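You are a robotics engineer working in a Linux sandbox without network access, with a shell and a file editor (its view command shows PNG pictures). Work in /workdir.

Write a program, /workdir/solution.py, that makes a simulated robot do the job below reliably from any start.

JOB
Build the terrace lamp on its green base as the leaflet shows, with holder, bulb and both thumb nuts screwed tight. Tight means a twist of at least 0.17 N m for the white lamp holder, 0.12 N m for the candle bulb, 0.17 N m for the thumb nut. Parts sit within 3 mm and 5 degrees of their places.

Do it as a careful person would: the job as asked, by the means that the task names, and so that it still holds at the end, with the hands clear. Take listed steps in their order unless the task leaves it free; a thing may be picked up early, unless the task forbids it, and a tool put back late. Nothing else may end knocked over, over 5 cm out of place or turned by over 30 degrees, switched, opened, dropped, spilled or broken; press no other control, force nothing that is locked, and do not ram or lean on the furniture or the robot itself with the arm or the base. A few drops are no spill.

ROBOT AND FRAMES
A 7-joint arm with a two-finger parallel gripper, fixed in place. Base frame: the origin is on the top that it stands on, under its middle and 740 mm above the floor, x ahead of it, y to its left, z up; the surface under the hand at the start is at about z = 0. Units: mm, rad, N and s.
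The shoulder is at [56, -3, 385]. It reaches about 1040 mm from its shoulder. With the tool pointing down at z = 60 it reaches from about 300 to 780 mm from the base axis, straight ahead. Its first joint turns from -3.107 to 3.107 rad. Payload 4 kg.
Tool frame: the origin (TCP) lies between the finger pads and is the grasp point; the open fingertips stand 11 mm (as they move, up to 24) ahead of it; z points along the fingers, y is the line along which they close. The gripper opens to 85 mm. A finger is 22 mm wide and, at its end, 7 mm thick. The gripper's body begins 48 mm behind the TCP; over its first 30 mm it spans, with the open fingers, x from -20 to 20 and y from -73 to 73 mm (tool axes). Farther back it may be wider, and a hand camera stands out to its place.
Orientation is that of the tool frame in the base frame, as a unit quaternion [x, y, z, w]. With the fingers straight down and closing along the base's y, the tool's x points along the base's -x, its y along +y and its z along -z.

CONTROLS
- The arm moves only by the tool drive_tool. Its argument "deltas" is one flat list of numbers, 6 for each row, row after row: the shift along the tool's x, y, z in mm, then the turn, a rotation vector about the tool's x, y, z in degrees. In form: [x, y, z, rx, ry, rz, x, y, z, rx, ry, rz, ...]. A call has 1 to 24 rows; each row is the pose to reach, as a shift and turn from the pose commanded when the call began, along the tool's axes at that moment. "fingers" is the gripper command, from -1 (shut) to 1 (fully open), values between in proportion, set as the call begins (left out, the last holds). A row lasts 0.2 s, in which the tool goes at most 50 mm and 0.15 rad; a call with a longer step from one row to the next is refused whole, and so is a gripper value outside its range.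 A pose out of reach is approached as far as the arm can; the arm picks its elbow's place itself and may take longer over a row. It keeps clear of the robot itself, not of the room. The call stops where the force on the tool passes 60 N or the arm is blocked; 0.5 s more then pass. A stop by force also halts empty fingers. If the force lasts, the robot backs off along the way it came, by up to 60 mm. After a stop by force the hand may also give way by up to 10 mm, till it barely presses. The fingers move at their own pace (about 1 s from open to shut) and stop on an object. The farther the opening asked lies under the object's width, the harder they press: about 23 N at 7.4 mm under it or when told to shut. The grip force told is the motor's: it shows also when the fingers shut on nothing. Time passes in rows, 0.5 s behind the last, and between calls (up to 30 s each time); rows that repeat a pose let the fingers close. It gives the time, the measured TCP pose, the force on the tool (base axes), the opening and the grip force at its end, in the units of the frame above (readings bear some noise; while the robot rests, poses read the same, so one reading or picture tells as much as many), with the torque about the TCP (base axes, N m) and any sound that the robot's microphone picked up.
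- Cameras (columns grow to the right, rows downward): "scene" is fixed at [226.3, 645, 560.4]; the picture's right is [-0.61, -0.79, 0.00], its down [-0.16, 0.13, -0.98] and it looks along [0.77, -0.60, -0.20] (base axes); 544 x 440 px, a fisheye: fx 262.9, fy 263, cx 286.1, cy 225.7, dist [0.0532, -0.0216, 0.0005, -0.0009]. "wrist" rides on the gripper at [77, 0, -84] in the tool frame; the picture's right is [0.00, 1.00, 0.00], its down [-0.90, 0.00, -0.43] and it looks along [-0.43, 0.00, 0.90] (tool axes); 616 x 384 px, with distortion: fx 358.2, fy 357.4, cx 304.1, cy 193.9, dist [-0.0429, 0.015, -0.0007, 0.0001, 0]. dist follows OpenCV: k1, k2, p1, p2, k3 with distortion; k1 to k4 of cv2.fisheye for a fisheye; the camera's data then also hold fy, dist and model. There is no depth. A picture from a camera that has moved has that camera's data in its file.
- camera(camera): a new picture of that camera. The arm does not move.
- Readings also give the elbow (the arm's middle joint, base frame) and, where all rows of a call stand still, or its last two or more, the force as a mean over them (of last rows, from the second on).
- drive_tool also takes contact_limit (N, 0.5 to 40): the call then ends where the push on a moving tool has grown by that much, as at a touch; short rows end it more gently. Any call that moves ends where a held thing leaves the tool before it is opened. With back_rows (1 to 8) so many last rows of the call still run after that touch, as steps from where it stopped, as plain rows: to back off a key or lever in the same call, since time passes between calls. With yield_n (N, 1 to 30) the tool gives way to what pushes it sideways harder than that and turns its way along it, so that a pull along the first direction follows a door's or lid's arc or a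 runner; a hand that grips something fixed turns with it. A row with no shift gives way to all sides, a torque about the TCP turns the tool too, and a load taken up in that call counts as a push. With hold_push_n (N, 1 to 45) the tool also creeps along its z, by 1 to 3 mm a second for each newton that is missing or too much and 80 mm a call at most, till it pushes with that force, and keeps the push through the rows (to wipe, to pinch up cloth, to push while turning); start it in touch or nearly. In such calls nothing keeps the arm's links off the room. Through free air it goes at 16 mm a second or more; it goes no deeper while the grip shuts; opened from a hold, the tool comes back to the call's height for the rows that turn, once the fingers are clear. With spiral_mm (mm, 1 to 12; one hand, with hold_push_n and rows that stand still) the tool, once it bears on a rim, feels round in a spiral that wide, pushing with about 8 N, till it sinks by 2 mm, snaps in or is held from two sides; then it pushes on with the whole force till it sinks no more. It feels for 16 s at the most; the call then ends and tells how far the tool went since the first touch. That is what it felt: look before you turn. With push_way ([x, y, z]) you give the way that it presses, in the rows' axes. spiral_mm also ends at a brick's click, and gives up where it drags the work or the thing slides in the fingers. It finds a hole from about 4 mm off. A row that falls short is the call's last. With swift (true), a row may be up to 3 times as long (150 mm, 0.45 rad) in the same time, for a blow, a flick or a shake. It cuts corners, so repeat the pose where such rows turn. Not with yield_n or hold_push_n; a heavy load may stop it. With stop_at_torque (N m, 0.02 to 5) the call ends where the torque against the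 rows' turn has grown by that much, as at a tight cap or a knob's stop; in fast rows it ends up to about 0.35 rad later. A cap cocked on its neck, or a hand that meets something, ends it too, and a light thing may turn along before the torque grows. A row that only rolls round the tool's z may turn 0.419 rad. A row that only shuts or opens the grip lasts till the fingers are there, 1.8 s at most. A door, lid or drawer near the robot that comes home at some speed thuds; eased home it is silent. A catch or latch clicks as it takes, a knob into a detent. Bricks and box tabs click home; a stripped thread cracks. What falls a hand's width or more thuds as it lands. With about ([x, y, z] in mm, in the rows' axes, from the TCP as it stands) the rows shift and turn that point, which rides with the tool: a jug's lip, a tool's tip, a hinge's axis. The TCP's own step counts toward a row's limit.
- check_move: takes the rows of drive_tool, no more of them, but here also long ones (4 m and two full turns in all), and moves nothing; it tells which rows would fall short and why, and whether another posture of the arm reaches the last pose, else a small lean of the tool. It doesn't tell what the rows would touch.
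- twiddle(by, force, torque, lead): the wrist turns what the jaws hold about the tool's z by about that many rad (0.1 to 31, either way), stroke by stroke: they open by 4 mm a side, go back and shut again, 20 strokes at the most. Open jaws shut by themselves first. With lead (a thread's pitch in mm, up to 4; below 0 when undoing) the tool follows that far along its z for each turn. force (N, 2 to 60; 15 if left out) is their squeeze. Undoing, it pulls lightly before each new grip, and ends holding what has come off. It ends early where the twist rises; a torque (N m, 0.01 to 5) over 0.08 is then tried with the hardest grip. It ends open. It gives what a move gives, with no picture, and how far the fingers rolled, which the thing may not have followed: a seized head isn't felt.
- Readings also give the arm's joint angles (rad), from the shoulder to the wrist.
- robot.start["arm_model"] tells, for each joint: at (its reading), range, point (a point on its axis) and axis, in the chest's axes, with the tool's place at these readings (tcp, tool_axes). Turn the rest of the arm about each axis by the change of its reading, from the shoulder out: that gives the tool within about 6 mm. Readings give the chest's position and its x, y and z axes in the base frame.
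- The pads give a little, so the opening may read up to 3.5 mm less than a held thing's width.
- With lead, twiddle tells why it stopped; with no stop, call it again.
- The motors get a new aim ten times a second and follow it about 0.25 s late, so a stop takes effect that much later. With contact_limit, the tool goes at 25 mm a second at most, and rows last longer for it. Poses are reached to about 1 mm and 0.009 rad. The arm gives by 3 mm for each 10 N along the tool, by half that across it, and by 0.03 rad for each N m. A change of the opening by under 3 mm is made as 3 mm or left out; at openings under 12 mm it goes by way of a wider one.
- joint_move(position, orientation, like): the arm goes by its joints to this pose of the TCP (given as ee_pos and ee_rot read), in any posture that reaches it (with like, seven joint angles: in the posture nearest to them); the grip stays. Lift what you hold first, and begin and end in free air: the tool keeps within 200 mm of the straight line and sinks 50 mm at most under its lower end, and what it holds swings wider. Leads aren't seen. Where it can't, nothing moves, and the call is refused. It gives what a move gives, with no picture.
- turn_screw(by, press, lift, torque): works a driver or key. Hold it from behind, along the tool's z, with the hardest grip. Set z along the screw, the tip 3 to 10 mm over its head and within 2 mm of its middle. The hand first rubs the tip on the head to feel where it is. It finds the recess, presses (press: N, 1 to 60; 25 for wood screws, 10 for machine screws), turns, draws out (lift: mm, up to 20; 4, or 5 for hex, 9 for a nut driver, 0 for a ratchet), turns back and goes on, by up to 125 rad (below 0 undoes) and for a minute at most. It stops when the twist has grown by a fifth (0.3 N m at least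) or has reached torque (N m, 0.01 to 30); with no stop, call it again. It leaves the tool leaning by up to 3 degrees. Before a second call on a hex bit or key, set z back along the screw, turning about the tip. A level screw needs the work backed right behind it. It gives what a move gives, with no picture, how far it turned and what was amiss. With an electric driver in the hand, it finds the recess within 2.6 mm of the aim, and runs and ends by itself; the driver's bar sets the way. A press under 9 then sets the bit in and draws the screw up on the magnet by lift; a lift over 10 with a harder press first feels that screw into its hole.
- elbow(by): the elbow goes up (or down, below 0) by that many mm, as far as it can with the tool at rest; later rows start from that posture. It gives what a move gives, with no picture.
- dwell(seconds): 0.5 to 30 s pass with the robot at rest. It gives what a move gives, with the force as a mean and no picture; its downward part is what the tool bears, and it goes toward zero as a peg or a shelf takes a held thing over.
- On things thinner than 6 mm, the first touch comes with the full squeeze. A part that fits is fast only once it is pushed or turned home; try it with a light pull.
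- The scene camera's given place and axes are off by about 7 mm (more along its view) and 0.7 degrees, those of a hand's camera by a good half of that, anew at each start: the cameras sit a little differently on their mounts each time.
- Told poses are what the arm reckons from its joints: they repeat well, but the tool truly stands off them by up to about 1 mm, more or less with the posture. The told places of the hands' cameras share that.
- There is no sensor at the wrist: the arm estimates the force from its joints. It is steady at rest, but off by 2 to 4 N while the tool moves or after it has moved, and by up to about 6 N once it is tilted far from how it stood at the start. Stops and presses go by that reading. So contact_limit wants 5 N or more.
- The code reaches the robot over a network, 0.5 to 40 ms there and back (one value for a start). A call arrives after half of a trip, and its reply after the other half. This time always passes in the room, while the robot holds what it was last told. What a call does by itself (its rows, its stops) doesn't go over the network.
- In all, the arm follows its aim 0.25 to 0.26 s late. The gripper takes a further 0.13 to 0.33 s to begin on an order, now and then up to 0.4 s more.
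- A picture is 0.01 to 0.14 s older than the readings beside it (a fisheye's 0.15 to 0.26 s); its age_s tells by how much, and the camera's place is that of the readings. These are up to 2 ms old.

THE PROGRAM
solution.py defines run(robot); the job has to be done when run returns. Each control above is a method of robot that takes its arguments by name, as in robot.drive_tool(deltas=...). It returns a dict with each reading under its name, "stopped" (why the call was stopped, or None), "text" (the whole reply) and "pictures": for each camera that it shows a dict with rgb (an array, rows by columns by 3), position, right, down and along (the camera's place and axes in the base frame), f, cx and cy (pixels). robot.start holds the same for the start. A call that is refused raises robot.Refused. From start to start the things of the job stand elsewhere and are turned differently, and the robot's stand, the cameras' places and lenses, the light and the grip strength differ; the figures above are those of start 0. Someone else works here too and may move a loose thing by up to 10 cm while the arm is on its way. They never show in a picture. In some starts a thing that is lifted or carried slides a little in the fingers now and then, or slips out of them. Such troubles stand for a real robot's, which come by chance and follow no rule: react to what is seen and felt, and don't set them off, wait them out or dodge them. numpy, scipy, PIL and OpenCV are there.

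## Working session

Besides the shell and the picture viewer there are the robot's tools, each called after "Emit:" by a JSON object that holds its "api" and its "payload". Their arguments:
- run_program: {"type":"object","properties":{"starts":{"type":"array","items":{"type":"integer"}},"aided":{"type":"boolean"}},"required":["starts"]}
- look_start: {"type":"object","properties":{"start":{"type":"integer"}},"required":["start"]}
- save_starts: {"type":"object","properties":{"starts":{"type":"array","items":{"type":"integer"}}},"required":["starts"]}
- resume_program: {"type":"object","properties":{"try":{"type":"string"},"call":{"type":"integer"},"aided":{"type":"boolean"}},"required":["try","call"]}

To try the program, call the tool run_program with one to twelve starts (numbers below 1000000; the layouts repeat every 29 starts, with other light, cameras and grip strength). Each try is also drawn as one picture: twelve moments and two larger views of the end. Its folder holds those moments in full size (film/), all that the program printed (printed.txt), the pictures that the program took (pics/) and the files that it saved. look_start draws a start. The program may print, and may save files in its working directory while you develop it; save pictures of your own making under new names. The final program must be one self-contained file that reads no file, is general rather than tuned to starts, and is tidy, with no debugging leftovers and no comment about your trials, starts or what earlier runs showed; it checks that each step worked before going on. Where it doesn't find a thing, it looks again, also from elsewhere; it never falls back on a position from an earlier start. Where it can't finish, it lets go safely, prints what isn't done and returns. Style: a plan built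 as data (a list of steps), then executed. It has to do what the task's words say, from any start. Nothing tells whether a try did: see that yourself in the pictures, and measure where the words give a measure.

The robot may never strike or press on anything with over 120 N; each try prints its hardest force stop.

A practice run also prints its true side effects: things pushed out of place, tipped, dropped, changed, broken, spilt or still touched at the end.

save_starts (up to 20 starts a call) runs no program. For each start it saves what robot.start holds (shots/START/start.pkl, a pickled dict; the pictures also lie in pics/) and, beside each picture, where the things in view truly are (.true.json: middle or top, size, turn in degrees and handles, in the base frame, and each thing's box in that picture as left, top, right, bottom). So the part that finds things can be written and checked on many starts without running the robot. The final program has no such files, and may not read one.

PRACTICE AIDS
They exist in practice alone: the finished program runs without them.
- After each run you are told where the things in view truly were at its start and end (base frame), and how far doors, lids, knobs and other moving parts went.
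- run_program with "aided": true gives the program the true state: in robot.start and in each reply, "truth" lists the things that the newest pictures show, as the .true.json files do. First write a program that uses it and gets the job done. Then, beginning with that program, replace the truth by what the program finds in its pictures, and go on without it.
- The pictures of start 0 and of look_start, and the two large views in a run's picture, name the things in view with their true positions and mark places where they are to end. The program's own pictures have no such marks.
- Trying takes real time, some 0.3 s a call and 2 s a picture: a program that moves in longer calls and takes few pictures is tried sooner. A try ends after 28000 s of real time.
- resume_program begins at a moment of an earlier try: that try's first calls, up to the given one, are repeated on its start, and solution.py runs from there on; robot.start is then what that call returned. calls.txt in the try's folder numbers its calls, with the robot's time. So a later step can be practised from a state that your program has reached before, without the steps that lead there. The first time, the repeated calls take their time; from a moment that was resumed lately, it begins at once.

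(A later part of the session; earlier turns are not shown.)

View /workdir/tmp/ov_scene_0.png

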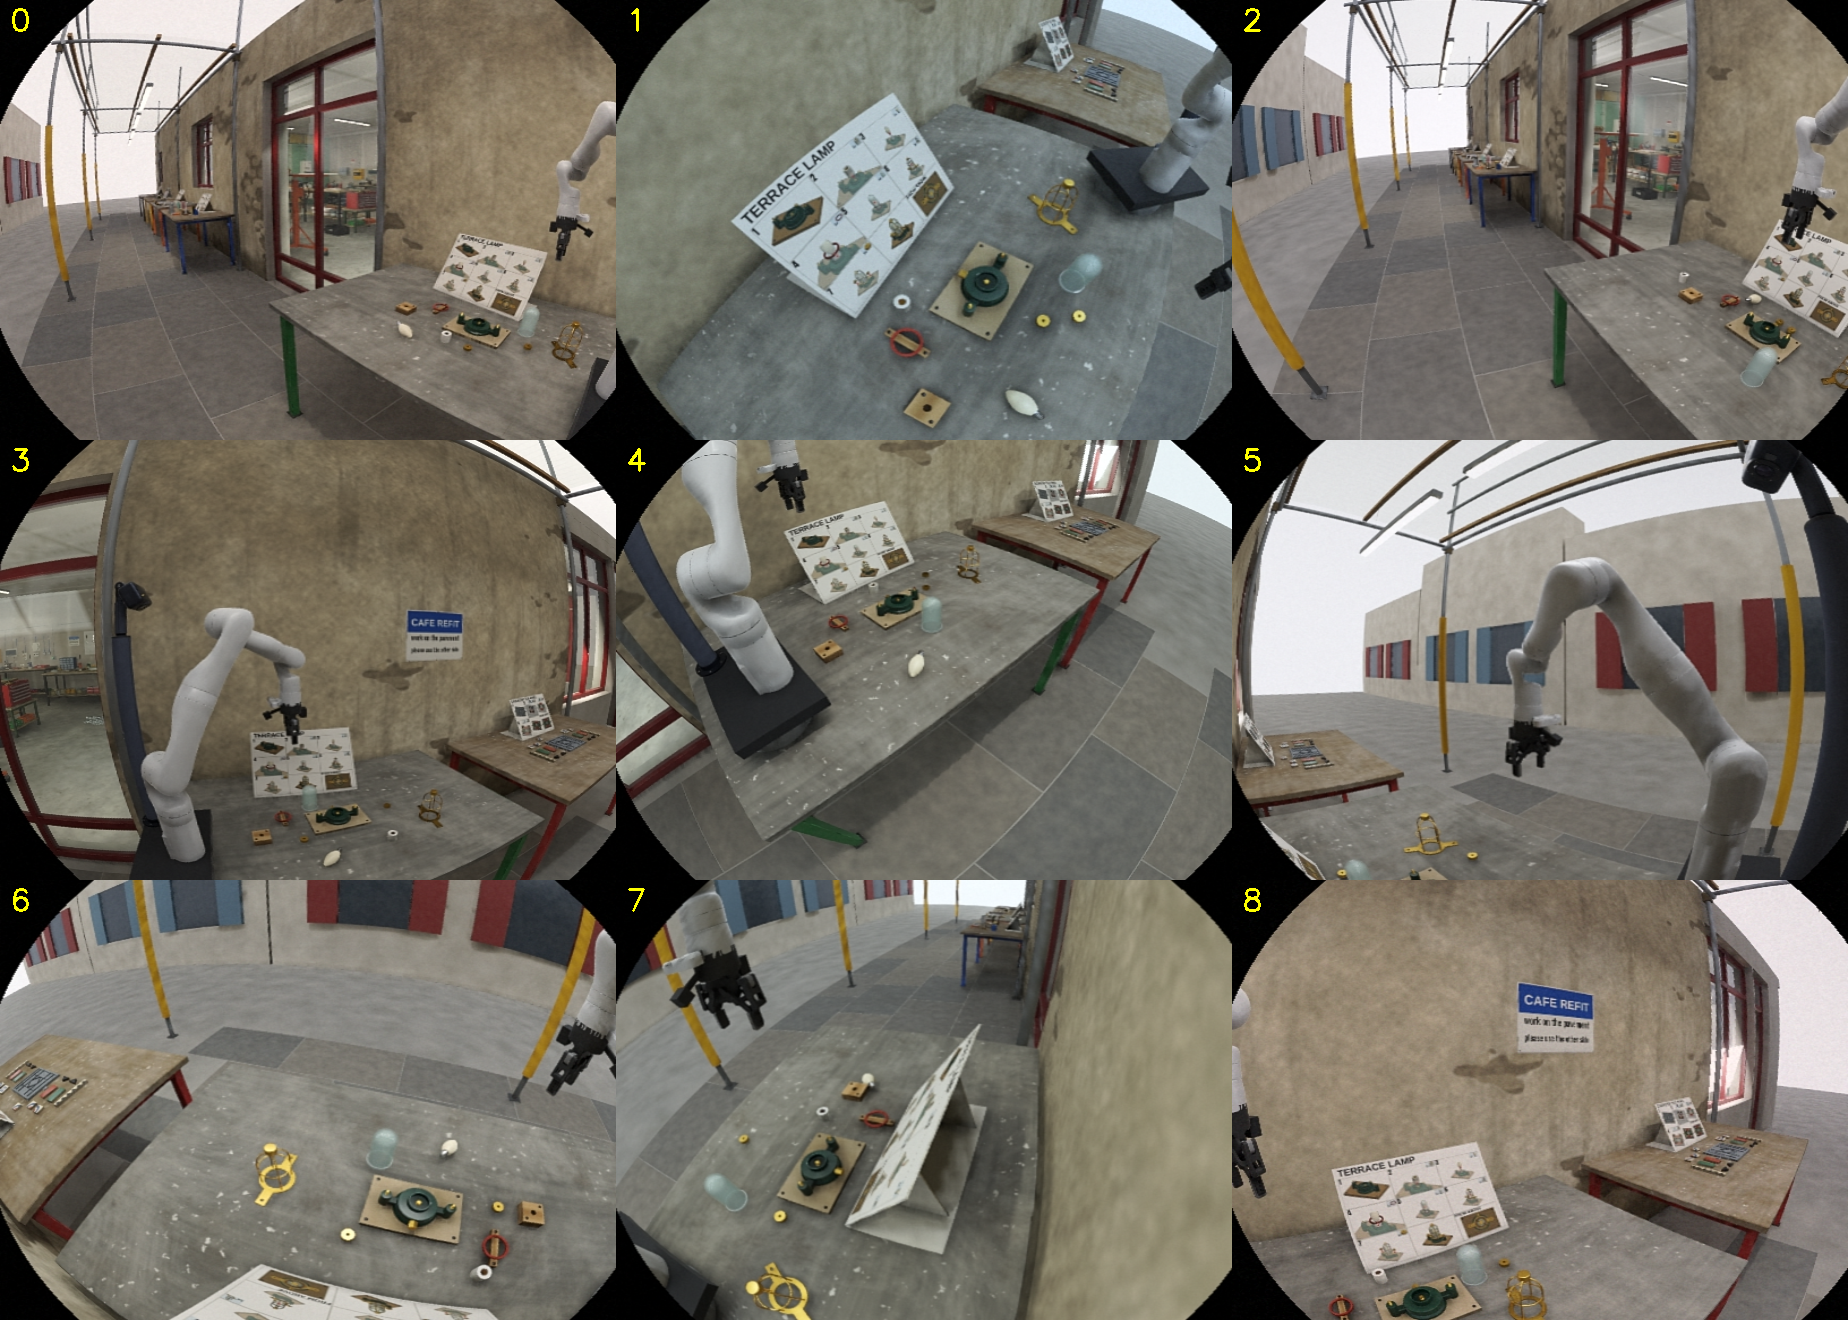

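View /workdir/tmp/ov_wrist_0.png

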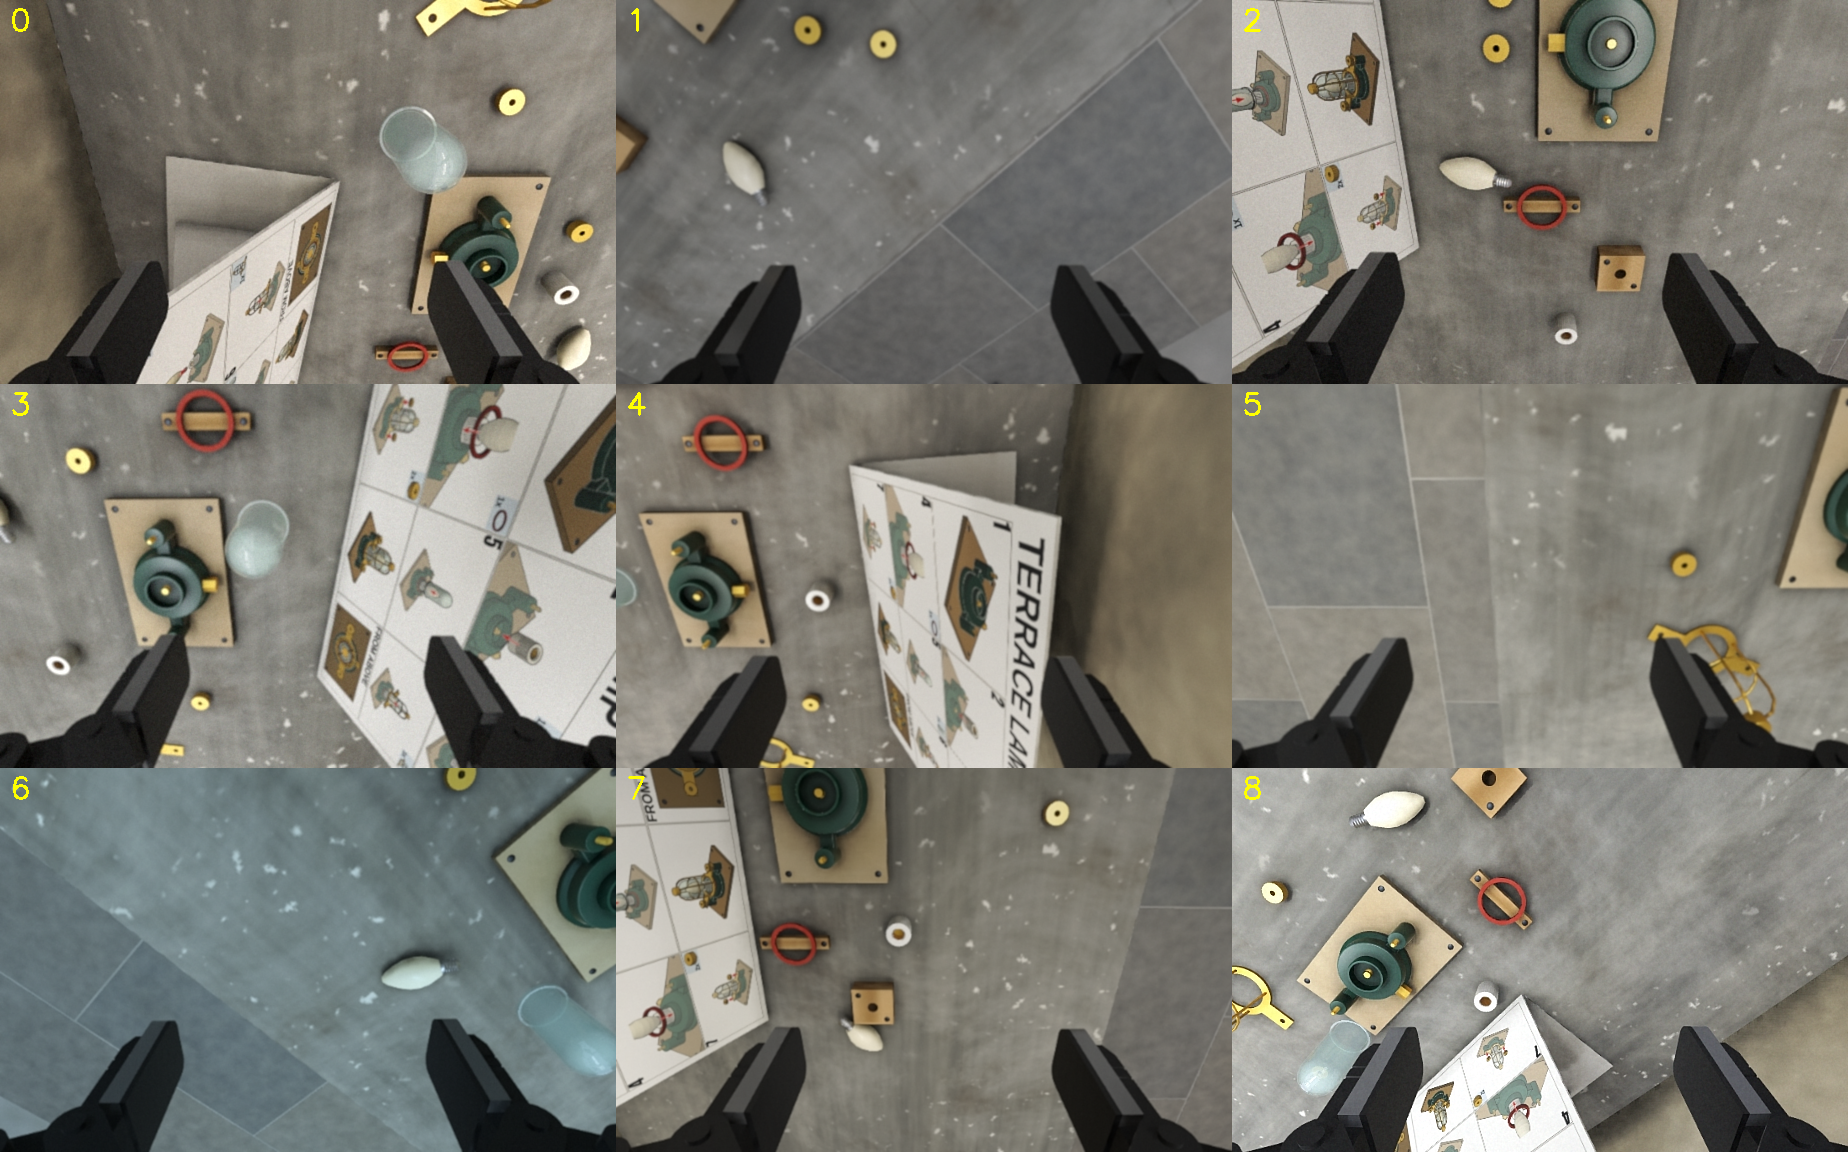

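```bash
cd /workdir; cat > tmp/lib0.py <<'E'
import numpy as np, cv2, json
from scipy.spatial.transform import Rotation as Rot
CAM_P=np.array([77.,0,-84]); 
CAM_R=np.array([[0,1,0],[-0.9033,0,-0.4291],[-0.4291,0,0.9033]]).T
def unit(v):
    v=np.asarray(v,float); return v/np.linalg.norm(v)
class Arm:
    def __init__(s,robot):
        s.r=robot; s.take(robot.start); s.sync()
    def take(s,o):
        s.o=o; s.p=np.array(o['ee_pos'],float); s.R=Rot.from_quat(o['ee_rot']).as_matrix(); return o
    def sync(s):
        s.cp=s.p.copy(); s.cR=s.R.copy()
    def go(s,p,R=None,step=45.,turn=0.14,**kw):
        p=np.asarray(p,float); R=s.cR if R is None else R
        while True:
            d=s.cR.T@(p-s.cp); w=Rot.from_matrix(s.cR.T@R).as_rotvec()
            n=max(1,int(np.ceil(max(np.linalg.norm(d)/step,np.linalg.norm(w)/turn))))
            m=min(n,24)
            rows=[]
            for i in range(1,m+1): rows+=list(d*i/n)+list(np.degrees(w*i/n))
            o=s.take(s.r.drive_tool(deltas=[float(x) for x in rows],**kw))
            s.cp=s.cp+s.cR@d*m/n; s.cR=s.cR@Rot.from_rotvec(w*m/n).as_matrix()
            if o['stopped']:
                print('STOP',o['stopped']); s.sync(); return o
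            if m==n: return o
    def jmove(s,p,R,**kw):
        o=s.take(s.r.joint_move(position=[float(x) for x in p],orientation=[float(x) for x in Rot.from_matrix(R).as_quat()],**kw)); s.sync(); return o
    def pic(s,c='wrist'):
        o=s.r.camera(camera=c); s.take(o); return o['pictures'][c]
def cam_pose(pos,along,down):
    a=unit(along); d=np.asarray(down,float); d=unit(d-a*(d@a)); r=np.cross(d,a)
    R=np.column_stack([r,d,a])@CAM_R.T
    return np.asarray(pos,float)-R@CAM_P,R
def down_R(yaw):
    c,s=np.cos(yaw),np.sin(yaw)
    return np.array([[-c,-s,0],[-s,c,0],[0,0,-1.]])
E
cat tmp/lib0.py > solution.py; cat >> solution.py <<'E'
def run(robot):
    a=Arm(robot)
    print(robot.start.get('truth'))
    yaw=np.radians(172-180)
    u=np.array([np.cos(yaw),np.sin(yaw),0]); f=np.array([-u[1],u[0],0])
    n=f*0.89+np.array([0,0,.45]); up=-f*.45+np.array([0,0,.89])
    c=np.array([610,-515,133.])+f*29
    o=a.go([400,-250,400]); print(o['text'])
    print(o['pictures'].keys())
    al=unit(-n+np.array([0,0,-.15]))
    p,R=cam_pose(c-al*330,al,[0,0,1])
    o=a.jmove(p,R); print(o['text']); a.pic()
    for v in (75,-10,-85):
        for h in (130,0,-130):
            p,R=cam_pose(c+u*h+up*(v)-al*175+up*15,al,[0,0,1])
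            o=a.go(p,R); print(p,a.p,o['joint angles']); a.pic()
E
```

```text
(no output)
```

Emit:
{"api": "run_program", "payload": {"starts": [0], "aided": true}}

```text
start 0: the program crashed; ended at 14 s after 3 calls; force stops 0; side effects: none; picture: runs/004_start0/film.png
truly, at the start (base frame, mm): red gasket middle [690.0, -280.0, 15.0], turned 90.0 degrees; lamp glass middle [364.0, -319.0, 56.0], turned -83.0 degrees; brass guard middle [211.0, -258.0, 64.0], turned 129.0 degrees; white lamp holder middle [563.0, -100.0, 16.0], turned -125.0 degrees; candle bulb middle [684.0, -44.0, 18.0], turned -129.0 degrees; thumb nut middle [328.0, -221.0, 7.0], turned -56.0 degrees; thumb nut middle [482.0, -96.0, 7.0], turned -131.0 degrees; leaflet middle [610.0, -515.0, 133.0], turned 172.0 degrees
truly, at the end (base frame, mm): red gasket middle [690.0, -280.0, 15.0], turned 90.0 degrees; lamp glass middle [364.0, -319.0, 56.0], turned -83.0 degrees; brass guard middle [211.0, -258.0, 64.0], turned 129.0 degrees; white lamp holder middle [563.0, -100.0, 16.0], turned -125.0 degrees; candle bulb middle [684.0, -44.0, 18.0], turned -129.0 degrees; thumb nut middle [328.0, -221.0, 7.0], turned -56.0 degrees; thumb nut middle [482.0, -96.0, 7.0], turned -131.0 degrees; leaflet middle [610.0, -515.0, 133.0], turned 172.0 degrees
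: 0, 'foot_top_z': [12.0, 17.0]}, {'name': 'lamp glass', 'centre': [364.0, -319.0, 56.0], 'size': [60.0, 60.0, 111.0], 'yaw': -83.0, 'tilt': 0, 'foot_top_z': [0.0, 111.0]}, {'name': 'brass guard', 'centre': [211.0, -258.0, 64.0], 'size': [156.0, 78.0, 127.0], 'yaw': 129.0, 'tilt': 0, 'foot_top_z': [0.0, 127.0]}, {'name': 'white lamp holder', 'centre': [563.0, -100.0, 16.0], 'size': [30.0, 30.0, 31.0], 'yaw': -125.0, 'tilt': 0, 'foot_top_z': [0.0, 31.0]}, {'name': 'candle bulb', 'centre': [684.0, -44.0, 18.0], 'size': [35.0, 35.0, 84.0], 'yaw': -129.0, 'tilt': 102, 'foot_top_z': [-14.0, 50.0]}, {'name': 'thumb nut', 'centre': [328.0, -221.0, 7.0], 'size': [25.0, 25.0, 14.0], 'yaw': -56.0, 'tilt': 0, 'foot_top_z': [0.0, 14.0]}, {'name': 'thumb nut', 'centre': [482.0, -96.0, 7.0], 'size': [25.0, 25.0, 14.0], 'yaw': -131.0, 'tilt': 0, 'foot_top_z': [0.0, 14.0]}, {'name': 'leaflet', 'centre': [610.0, -515.0, 133.0], 'size': [420.0, 193.0, 265.0], 'yaw': 172.0, 'tilt': 0, 'foot_top_z': [0.0, 265.0]}]
t: 1.5
ee_pos: [400.0, -249.7, 400.8]
ee_rot: [0.0, 1.0, -0.003, -0.001]
force: [-1.0, 0.0, -0.3]
moment: [-0.14, -0.37, 0.06]
width: 85.1
grasp_force: 0.0
joint angles: [-0.597, 0.281, 0.051, 1.543, -0.01, 1.316, -2.494]
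elbow: [154.1, -70.1, 789.0]
joints allow a turn about the tool's z of: [0.698, -6.283]
chest position: [-0.2, -0.0, 384.8]
chest axes: [[1.0, 0.0, 0.0], [0.0, 1.0, 0.0], [0.0, 0.0, 1.0]]
dict_keys([])
t: 13.5
ee_pos: [637.1, -323.1, 284.6]
ee_rot: [0.728, 0.633, -0.198, 0.174]
force: [-1.5, 0.8, 0.6]
moment: [-0.32, -0.1, 0.37]
width: 85.1
grasp_force: 0.0
joint angles: [-0.367, 0.894, -0.216, 1.016, 0.738, 1.276, 1.428]
elbow: [363.3, -122.0, 649.9]
chest position: [-0.2, -0.0, 384.8]
chest axes: [[1.0, 0.0, 0.0], [0.0, 1.0, 0.0], [0.0, 0.0, 1.0]]
Traceback (most recent call last):
  File "solution.py", line 49, in run
    o=a.jmove(p,R); print(o['text']); a.pic()
                                      ~~~~~^^
  File "solution.py", line 30, in pic
    o=s.r.camera(camera=c); s.take(o); return o['pictures'][c]
                            ~~~~~~^^^
  File "solution.py", line 11, in take
    s.o=o; s.p=np.array(o['ee_pos'],float); s.R=Rot.from_quat(o['ee_rot']).as_matrix(); return o
                        ~^^^^^^^^^^
KeyError: 'ee_pos'
```

```bash
cd /workdir; sed -i "s/o=s.r.camera(camera=c); s.take(o); return/o=s.r.camera(camera=c); s.last=o; return/" tmp/lib0.py solution.py; cat >> solution.py <<'E'
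    print({k:v for k,v in a.last.items() if k!='pictures'})
E
```

```text
(no output)
```

Emit:
{"api": "run_program", "payload": {"starts": [0], "aided": true}}

```text
start 0: the program ran to its end; ended at 33 s after 21 calls; force stops 0; side effects: none; picture: runs/005_start0/film.png
truly, at the start (base frame, mm): red gasket middle [690.0, -280.0, 15.0], turned 90.0 degrees; lamp glass middle [364.0, -319.0, 56.0], turned -83.0 degrees; brass guard middle [211.0, -258.0, 64.0], turned 129.0 degrees; white lamp holder middle [563.0, -100.0, 16.0], turned -125.0 degrees; candle bulb middle [684.0, -44.0, 18.0], turned -129.0 degrees; thumb nut middle [328.0, -221.0, 7.0], turned -56.0 degrees; thumb nut middle [482.0, -96.0, 7.0], turned -131.0 degrees; leaflet middle [610.0, -515.0, 133.0], turned 172.0 degrees
truly, at the end (base frame, mm): red gasket middle [690.0, -280.0, 15.0], turned 90.0 degrees; lamp glass middle [364.0, -319.0, 56.0], turned -83.0 degrees; brass guard middle [211.0, -258.0, 64.0], turned 129.0 degrees; white lamp holder middle [563.0, -100.0, 16.0], turned -125.0 degrees; candle bulb middle [684.0, -44.0, 18.0], turned -129.0 degrees; thumb nut middle [328.0, -221.0, 7.0], turned -56.0 degrees; thumb nut middle [482.0, -96.0, 7.0], turned -131.0 degrees; leaflet middle [610.0, -515.0, 133.0], turned 172.0 degrees
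5, -1.3, 2.7]
moment: [0.11, 0.02, 0.0]
width: 85.1
grasp_force: 0.1
joint angles: [-0.365, 0.894, -0.216, 1.016, 0.738, 1.278, 1.426]
elbow: [364.1, -122.0, 649.0]
chest position: [-0.2, -0.0, 384.8]
chest axes: [[1.0, 0.0, 0.0], [0.0, 1.0, 0.0], [0.0, 0.0, 1.0]]
[ 742.1531887  -508.76975188  277.82473722] [ 699.4 -434.9  279.9] [-0.405, 1.335, -0.194, 0.038, 0.707, 1.609, 1.895]
[ 613.41833976 -490.67724876  277.82473722] [ 570.6 -417.6  279.3] [-0.552, 0.822, -0.19, 1.18, 0.747, 1.096, 1.532]
[ 484.68349083 -472.58474563  277.82473722] [ 442.6 -399.7  278.9] [-0.649, 0.574, -0.157, 1.67, 0.805, 0.855, 1.431]
[ 747.47655981 -470.89199825  202.17473722] [ 705.1 -397.9  204.9] [-0.382, 1.25, -0.164, 0.483, 0.698, 1.349, 1.639]
[ 618.74171087 -452.79949513  202.17473722] [ 577.7 -379.4  203.8] [-0.475, 0.895, -0.157, 1.292, 0.799, 0.981, 1.353]
[ 490.00686194 -434.706992    202.17473722] [ 448.3 -362.3  203.4] [-0.518, 0.67, -0.073, 1.796, 0.927, 0.709, 1.168]
[ 752.17365197 -437.47045093  135.42473722] [ 710.6 -362.6  136.7] [-0.339, 1.302, -0.159, 0.585, 0.723, 1.253, 1.504]
[ 623.43880303 -419.37794781  135.42473722] [ 581.4 -345.7  136.5] [-0.398, 0.979, -0.112, 1.367, 0.85, 0.874, 1.189]
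[ 494.70395409 -401.28544468  135.42473722] [ 452.6 -329.3  136.6] [-0.386, 0.794, 0.019, 1.855, 1.021, 0.597, 0.939]
{'stopped': None, 'text': 'taken', 'taken': '', 'truth': [{'name': 'red gasket', 'centre': [690.0, -280.0, 15.0], 'size': [58.0, 58.0, 5.0], 'yaw': 90.0, 'tilt': 0, 'foot_top_z': [12.0, 17.0]}, {'name': 'lamp glass', 'centre': [364.0, -319.0, 56.0], 'size': [60.0, 60.0, 111.0], 'yaw': -83.0, 'tilt': 0, 'foot_top_z': [0.0, 111.0]}, {'name': 'brass guard', 'centre': [211.0, -258.0, 64.0], 'size': [156.0, 78.0, 127.0], 'yaw': 129.0, 'tilt': 0, 'foot_top_z': [0.0, 127.0]}, {'name': 'white lamp holder', 'centre': [563.0, -100.0, 16.0], 'size': [30.0, 30.0, 31.0], 'yaw': -125.0, 'tilt': 0, 'foot_top_z': [0.0, 31.0]}, {'name': 'candle bulb', 'centre': [684.0, -44.0, 18.0], 'size': [35.0, 35.0, 84.0], 'yaw': -129.0, 'tilt': 102, 'foot_top_z': [-14.0, 50.0]}, {'name': 'thumb nut', 'centre': [328.0, -221.0, 7.0], 'size': [25.0, 25.0, 14.0], 'yaw': -56.0, 'tilt': 0, 'foot_top_z': [0.0, 14.0]}, {'name': 'thumb nut', 'centre': [482.0, -96.0, 7.0], 'size': [25.0, 25.0, 14.0], 'yaw': -131.0, 'tilt': 0, 'foot_top_z': [0.0, 14.0]}, {'name': 'leaflet', 'centre': [610.0, -515.0, 133.0], 'size': [420.0, 193.0, 265.0], 'yaw': 172.0, 'tilt': 0, 'foot_top_z': [0.0, 265.0]}]}
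```

```bash
cd /workdir; ls runs/005_start0 runs/005_start0/pics; cat runs/005_start0/calls.txt | cut -c1-200; python3 -c "
import cv2,glob,numpy as np
f=sorted(glob.glob('runs/005_start0/pics/*wrist.png'))[-9:]
ims=[cv2.imread(x) for x in f]
cv2.imwrite('tmp/a.png',np.vstack([np.hstack(ims[i:i+3]) for i in (0,3,6)]))"
```

```text
runs/005_start0:
calls.txt
film
film.png
pics
printed.txt
solution.py

runs/005_start0/pics:
000_scene.json
000_scene.png
000_wrist.json
000_wrist.png
004_wrist.json
004_wrist.png
006_wrist.json
006_wrist.png
008_wrist.json
008_wrist.png
011_wrist.json
011_wrist.png
013_wrist.json
013_wrist.png
015_wrist.json
015_wrist.png
018_wrist.json
018_wrist.png
020_wrist.json
020_wrist.png
022_wrist.json
022_wrist.png
025_wrist.json
025_wrist.png
1 2.3 s drive_tool
2 15.0 s joint_move
3 15.0 s camera
4 17.6 s drive_tool
5 17.6 s camera
6 19.7 s drive_tool
7 19.7 s camera
8 21.5 s drive_tool
9 21.5 s camera
10 24.3 s drive_tool
11 24.3 s camera
12 26.4 s drive_tool
13 26.5 s camera
14 27.6 s drive_tool
15 27.6 s camera
16 29.6 s drive_tool
17 29.6 s camera
18 30.9 s drive_tool
19 30.9 s camera
20 32.7 s drive_tool
21 32.7 s camera
```

View /workdir/tmp/a.png

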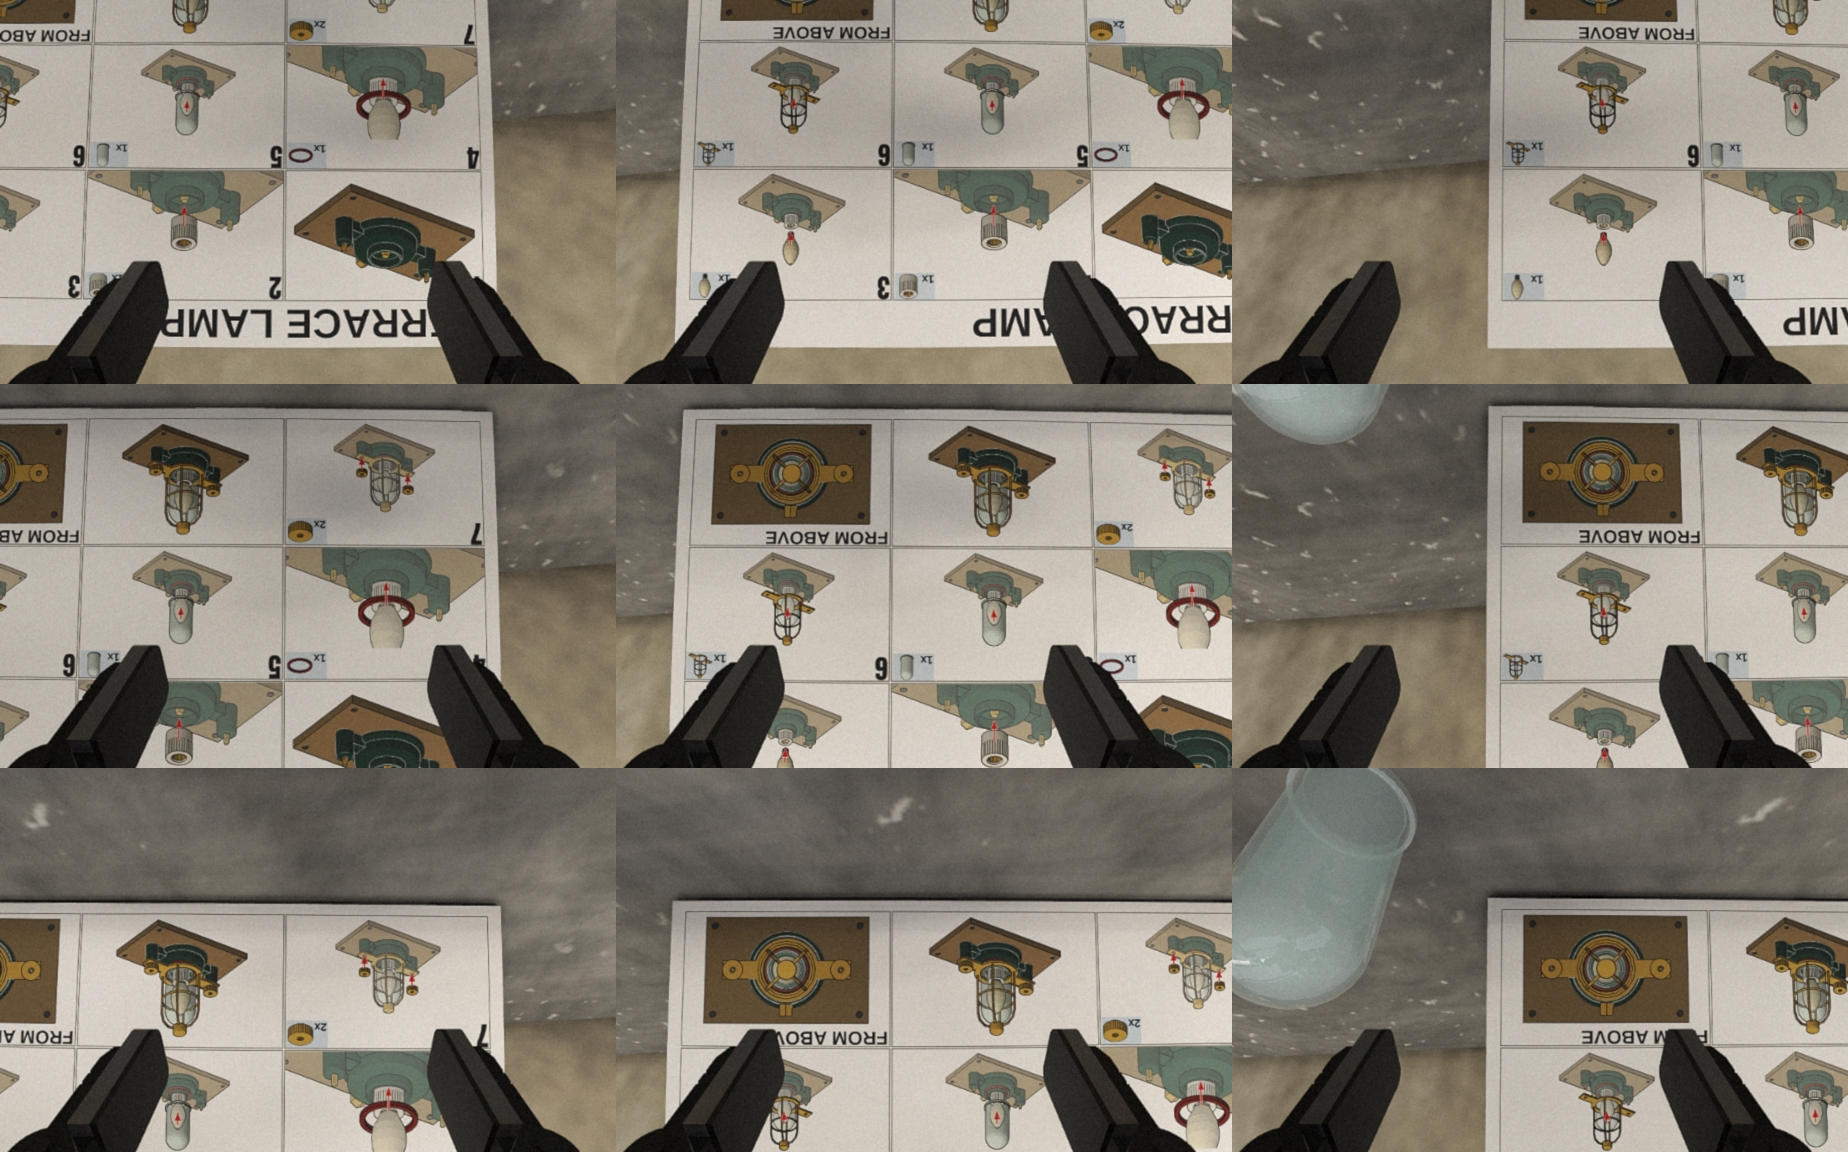

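View /workdir/runs/005_start0/film.png

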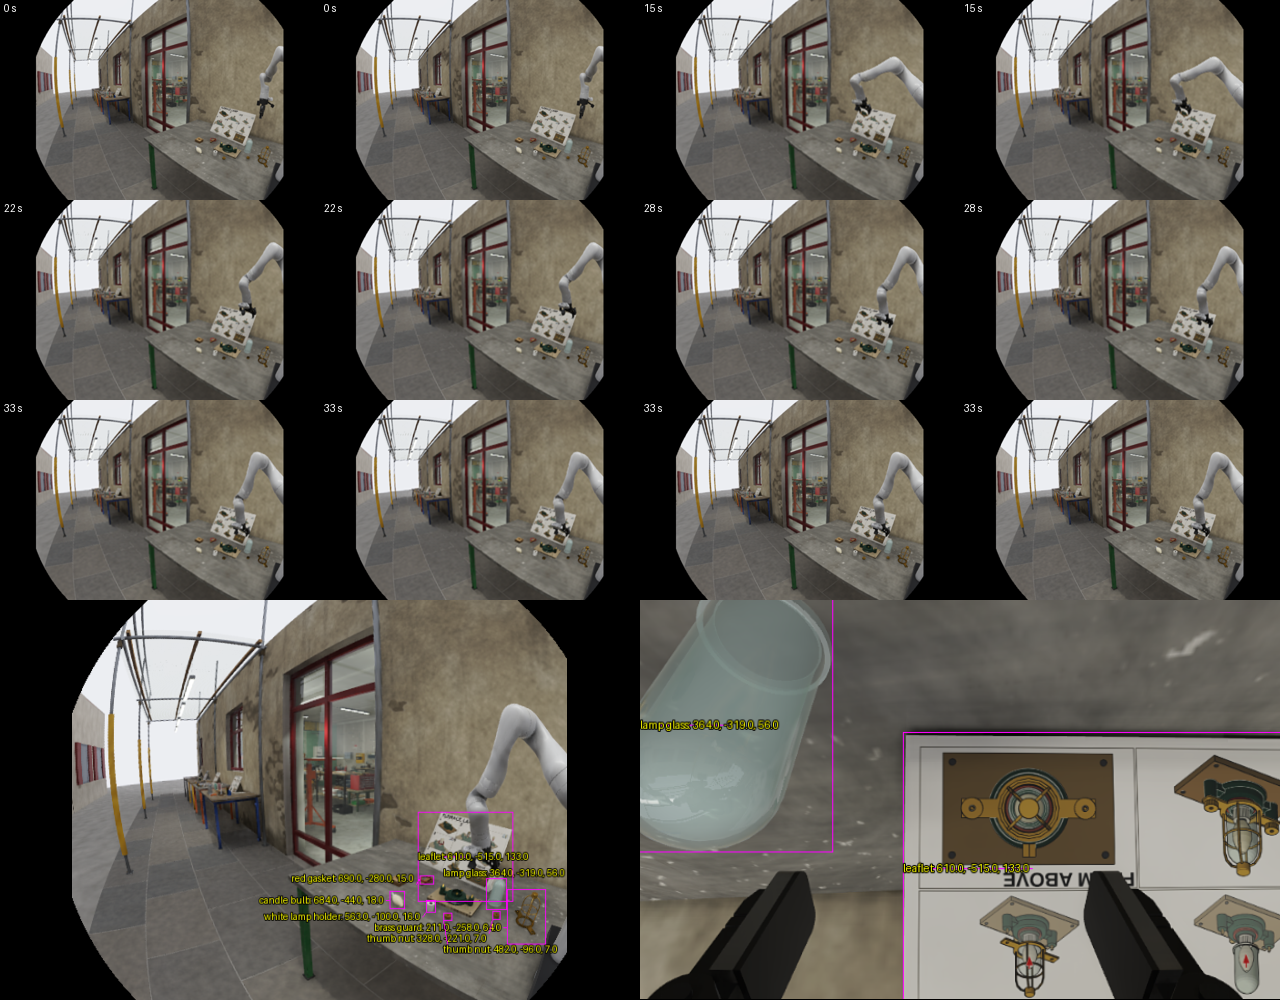

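```bash
cd /workdir; python3 -c "
import cv2,glob,numpy as np
a=cv2.imread('tmp/a.png')
c=[(385,230),(993,215),(790,215),(385,105),(993,95),(793,95),(388,965),(183,975),(787,970)]
ims=[cv2.resize(a[y-60:y+60,x-100:x+100][::-1,::-1],None,fx=3,fy=3,interpolation=cv2.INTER_CUBIC) for x,y in c]
cv2.imwrite('tmp/b.png',np.vstack([np.hstack(ims[i:i+3]) for i in (0,3,6)]))"
```

```text
(no output)
```

View /workdir/tmp/b.png

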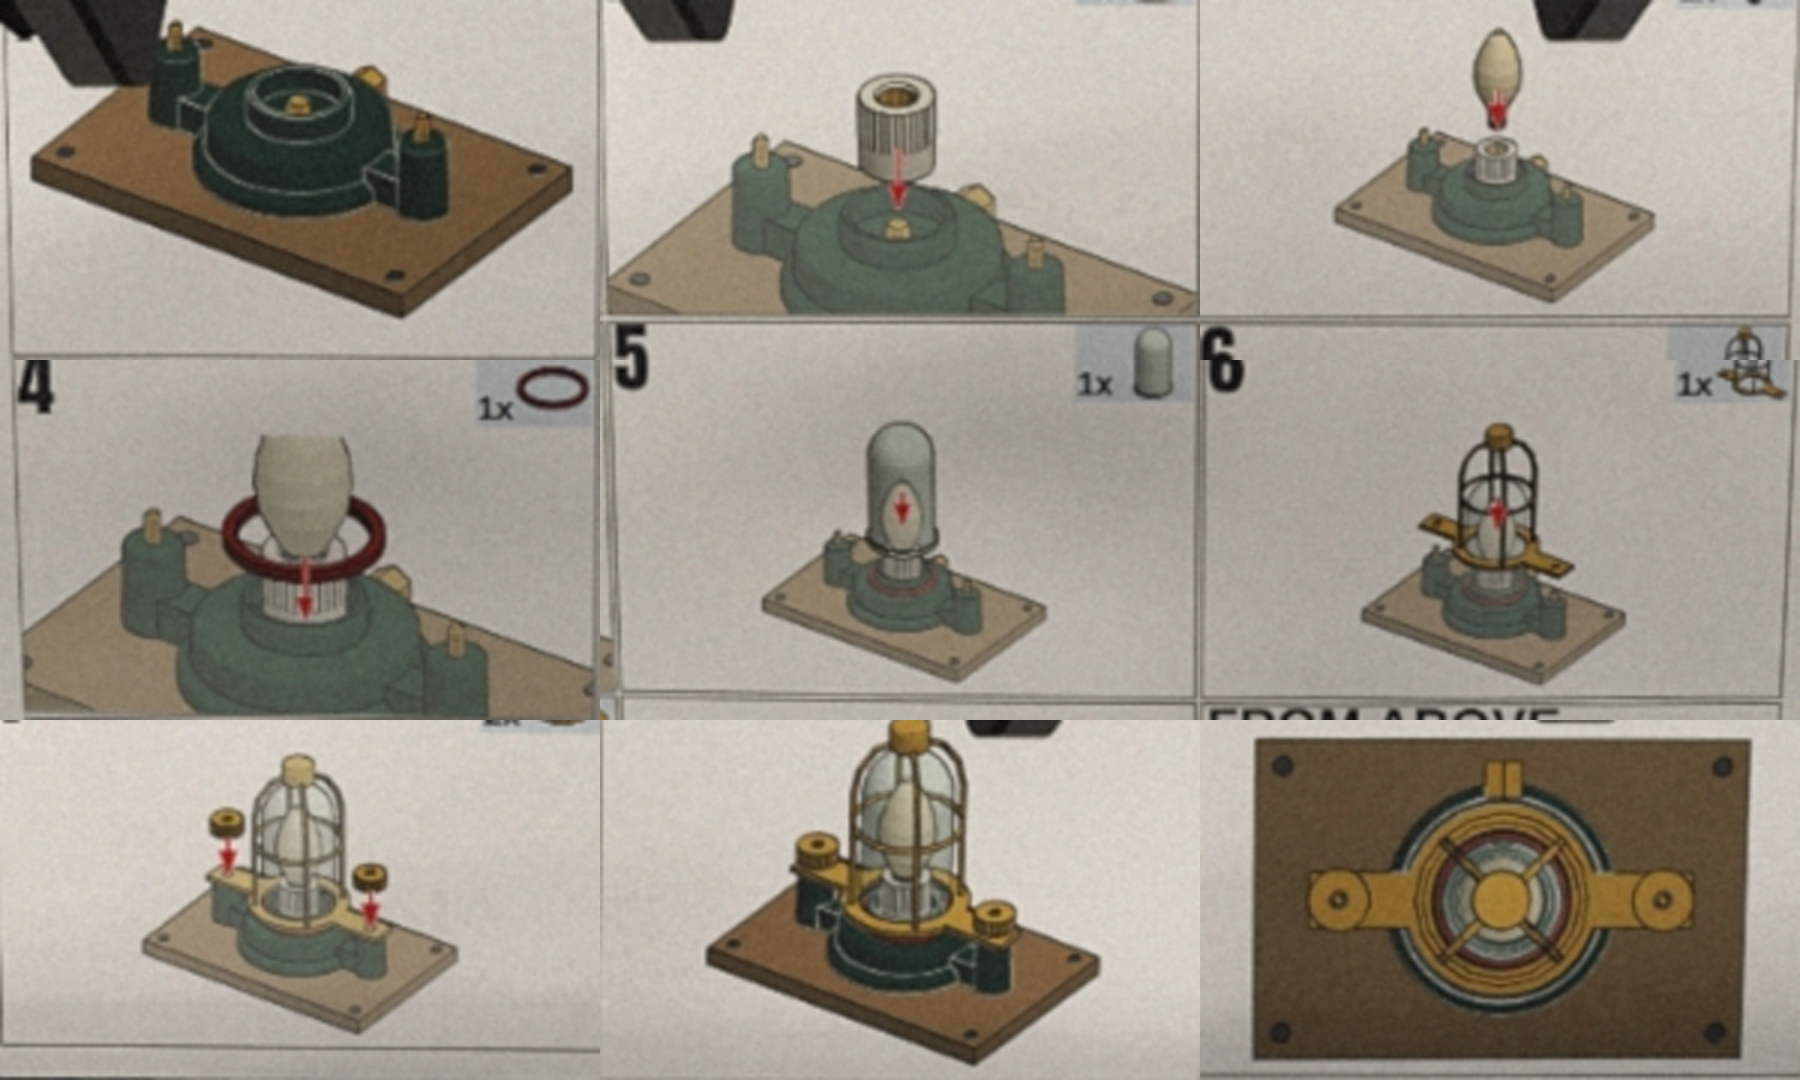

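```bash
cd /workdir; cat > tmp/geo.py <<'E'
import numpy as np, cv2, json, glob
def load(path):
    d=json.load(open(path.replace('.png','.json')))
    d={k:(np.array(v,float) if isinstance(v,list) else v) for k,v in d.items()}
    d['rgb']=cv2.imread(path)[:,:,::-1].copy(); return d
def camR(p):
    R=np.column_stack([p['right'],p['down'],p['along']]); u,s,vt=np.linalg.svd(R); return u@vt
def K(p): return np.array([[p['f'],0,p['cx']],[0,p['fy'],p['cy']],[0,0,1.]])
def proj(p,X):
    X=np.atleast_2d(np.asarray(X,float)); c=(X-p['position'])@camR(p)
    if p['model']=='fisheye': return cv2.fisheye.projectPoints(c[:,None],np.zeros(3),np.zeros(3),K(p),p['dist'])[0][:,0]
    return cv2.projectPoints(c,np.zeros(3),np.zeros(3),K(p),p['dist'])[0][:,0]
def ray(p,uv):
    uv=np.atleast_2d(np.asarray(uv,float))[:,None]
    n=(cv2.fisheye.undistortPoints if p['model']=='fisheye' else cv2.undistortPoints)(uv,K(p),p['dist'])[:,0]
    d=np.c_[n,np.ones(len(n))]@camR(p).T; return d/np.linalg.norm(d,axis=1)[:,None]
def onz(p,uv,z):
    d=ray(p,uv); return p['position']+d*((z-p['position'][2])/d[:,2])[:,None]
def tri(obs):
    A=np.zeros((3,3)); b=np.zeros(3)
    for p,uv in obs:
        d=ray(p,uv)[0]; M=np.eye(3)-np.outer(d,d); A+=M; b+=M@p['position']
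    return np.linalg.solve(A,b)
def sheet(files,out,cols=3,label=True):
    ims=[]
    for f in files:
        im=cv2.imread(f) if isinstance(f,str) else f
        if label and isinstance(f,str): cv2.putText(im,f.split('/')[-1][:3],(5,20),0,.7,(0,255,255),2)
        ims.append(im)
    h=max(i.shape[0] for i in ims); w=max(i.shape[1] for i in ims)
    ims=[cv2.copyMakeBorder(i,0,h-i.shape[0],0,w-i.shape[1],cv2.BORDER_CONSTANT) for i in ims]
    while len(ims)%cols: ims.append(np.zeros_like(ims[0]))
    cv2.imwrite(out,np.vstack([np.hstack(ims[i:i+cols]) for i in range(0,len(ims),cols)]))
E
cd tmp; python3 -c "
from geo import *
p=load('../shots/0/pics/000_wrist.png')
print(onz(p,[[486,267]],50),onz(p,[[503,222]],75), onz(p,[[512,101],[582,231],[566,293]],14))
p=load('../shots/0/pics/000_scene.png')
print(onz(p,[[358,307]],25))
"
```

```text
[[ 501.17007264 -224.65195868   50.        ]] [[ 428.08097519 -235.71294272   75.        ]] [[ 322.54870963 -220.6355222    14.        ]
 [ 476.18429716  -95.79383019   14.        ]
 [ 571.95197228  -84.23585401   14.        ]]
[[ 783.29364698 -160.62757929   25.        ]]
```

```bash
cd /workdir; python3 - <<'E'
s=open('tmp/lib0.py').read()
s=s.replace("""            if m==n: return o
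""","""            if np.linalg.norm(s.p-s.cp)>8:
                print('SHORT',s.p,s.cp,o['text']); s.sync(); return o
            if m==n: return o
""")
open('tmp/lib0.py','w').write(s)
E
cat tmp/lib0.py > solution.py; cat >> solution.py <<'E'
def view(a,c,dist,az,el):
    az,el=np.radians(az),np.radians(el)
    h=np.array([np.cos(az),np.sin(az),0])
    al=h*np.cos(el)+np.array([0,0,-np.sin(el)]); dn=h*np.sin(el)+np.array([0,0,np.cos(el)])
    look=unit(al+dn*0.15)
    p,R=cam_pose(np.array(c)-al*dist,look,dn)
    o=a.go(p,R); print(c,az,el,a.p,o['joint angles']); a.pic()
def run(robot):
    a=Arm(robot)
    a.go([400,-250,400])
    B=[505,-228,45]
    view(a,B,330,0,90)
    view(a,B,230,0,90)
    view(a,B,230,0,70)
    view(a,B,230,0,115)
    view(a,B,230,-45,65)
    view(a,B,230,-90,65)
    view(a,B,230,-90,45)
    view(a,B,330,0,90)
    view(a,[690,-280,15],200,0,80)
    view(a,[690,-280,15],200,-60,55)
    view(a,[783,-160,25],200,0,70)
    view(a,[783,-160,25],200,-30,55)
    view(a,[684,-44,18],200,0,80)
    view(a,[684,-44,18],200,-30,55)
    view(a,[563,-100,16],190,0,90)
    view(a,[563,-100,16],190,0,60)
    view(a,[482,-96,7],180,0,90)
    view(a,[482,-96,7],200,0,60)
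    view(a,[364,-319,56],330,-30,90)
    view(a,[364,-319,56],260,-40,90)
    view(a,[364,-319,56],260,-60,60)
    view(a,[211,-258,64],330,-50,90)
    view(a,[211,-258,64],260,-50,90)
    view(a,[211,-258,64],260,-50,115)
    view(a,[211,-258,64],260,-130,60)
E
```

```text
(no output)
```

Emit:
{"api": "run_program", "payload": {"starts": [0]}}

```text
start 0: the program ran to its end; ended at 48 s after 51 calls; force stops 0; side effects: none; picture: runs/006_start0/film.png
truly, at the start (base frame, mm): red gasket middle [690.0, -280.0, 15.0], turned 90.0 degrees; lamp glass middle [364.0, -319.0, 56.0], turned -83.0 degrees; brass guard middle [211.0, -258.0, 64.0], turned 129.0 degrees; white lamp holder middle [563.0, -100.0, 16.0], turned -125.0 degrees; candle bulb middle [684.0, -44.0, 18.0], turned -129.0 degrees; thumb nut middle [328.0, -221.0, 7.0], turned -56.0 degrees; thumb nut middle [482.0, -96.0, 7.0], turned -131.0 degrees; leaflet middle [610.0, -515.0, 133.0], turned 172.0 degrees
truly, at the end (base frame, mm): red gasket middle [690.0, -280.0, 15.0], turned 90.0 degrees; lamp glass middle [364.0, -319.0, 56.0], turned -83.0 degrees; brass guard middle [211.0, -258.0, 64.0], turned 129.0 degrees; white lamp holder middle [563.0, -100.0, 16.0], turned -125.0 degrees; candle bulb middle [684.0, -44.0, 18.0], turned -129.0 degrees; thumb nut middle [328.0, -221.0, 7.0], turned -56.0 degrees; thumb nut middle [482.0, -96.0, 7.0], turned -131.0 degrees
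8] [0.201, 1.508, 1.63, 1.211, -1.529, 1.374, -3.06]
SHORT [ 781.9 -151.2  132.4] [ 796.05879916 -160.          133.25278756] t: 26.1
ee_pos: [781.9, -151.2, 132.4]
ee_rot: [-0.041, 0.999, 0.01, 0.01]
force: [-0.2, 1.5, 0.7]
moment: [-0.39, 0.01, 0.06]
width: 85.1
grasp_force: 0.1
joint angles: [-0.187, 1.475, 1.536, 0.037, -1.557, 1.651, -2.838]
elbow: [470.0, -89.0, 419.0]
out of reach, approached as far as the arm can: row 8 (row 8: joint 4 at its end (1 is at the shoulder); short by 4.0 mm and 0.035 rad)
joints allow a turn about the tool's z of: [0.175, -5.76]
chest position: [-0.2, -0.0, 384.8]
chest axes: [[1.0, 0.0, 0.0], [0.0, 1.0, 0.0], [0.0, 0.0, 1.0]]
[783, -160, 25] 0.0 1.2217304763960306 [ 781.9 -151.2  132.4] [-0.187, 1.475, 1.536, 0.037, -1.557, 1.651, -2.838]
[783, -160, 25] -0.5235987755982988 0.9599310885968813 [ 770.3 -152.9  133.5] [0.305, 1.44, 1.504, 1.094, -1.515, 1.265, -2.866]
[684, -44, 18] 0.0 1.3962634015954636 [715.6 -43.3 122.8] [0.244, 1.435, 1.412, 0.7, -1.311, 1.681, -2.691]
[684, -44, 18] -0.5235987755982988 0.9599310885968813 [671.1 -36.7 126.2] [0.688, 1.429, 1.536, 1.59, -1.553, 1.239, -2.747]
[563, -100, 16] 0.0 1.5707963267948966 [ 612.8 -100.9  103.3] [0.276, 1.447, 1.401, 1.014, -1.185, 1.714, -2.412]
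[563, -100, 16] 0.0 1.0471975511965976 [ 561.9 -100.1  116. ] [0.527, 1.3, 1.429, 1.906, -1.593, 1.307, -1.749]
[482, -96, 7] 0.0 1.5707963267948966 [531.9 -95.9  84.3] [0.417, 1.436, 1.393, 1.421, -1.169, 1.583, -2.175]
[482, -96, 7] 0.0 1.0471975511965976 [476.2 -95.6 116.3] [0.562, 1.265, 1.461, 2.189, -1.621, 1.323, -1.496]
[364, -319, 56] -0.5235987755982988 1.5707963267948966 [ 406.7 -344.9  283. ] [-0.185, 1.107, 1.463, 1.236, -0.864, 1.81, -2.215]
[364, -319, 56] -0.6981317007977318 1.5707963267948966 [ 402.1 -352.   212.8] [-0.223, 1.203, 1.41, 1.302, -0.962, 1.731, -2.339]
[364, -319, 56] -1.0471975511965976 1.0471975511965976 [ 346.5 -288.3  216.2] [0.187, 1.066, 1.688, 2.171, -1.279, 1.248, -2.169]
[211, -258, 64] -0.8726646259971648 1.5707963267948966 [ 243.5 -297.   290.7] [-0.169, 0.96, 1.597, 1.766, -0.716, 1.63, -2.101]
[211, -258, 64] -0.8726646259971648 1.5707963267948966 [ 243.  -297.1  220.3] [-0.199, 1.07, 1.506, 1.854, -0.836, 1.518, -2.056]
[211, -258, 64] -0.8726646259971648 2.007128639793479 [ 282.8 -343.8  184.5] [-0.482, 1.304, 1.208, 1.194, -0.698, 1.906, -2.4]
[211, -258, 64] -2.2689280275926285 1.0471975511965976 [ 234.9 -231.2  224.1] [0.108, 1.525, 2.239, 2.328, -1.066, 1.773, -3.061]
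```

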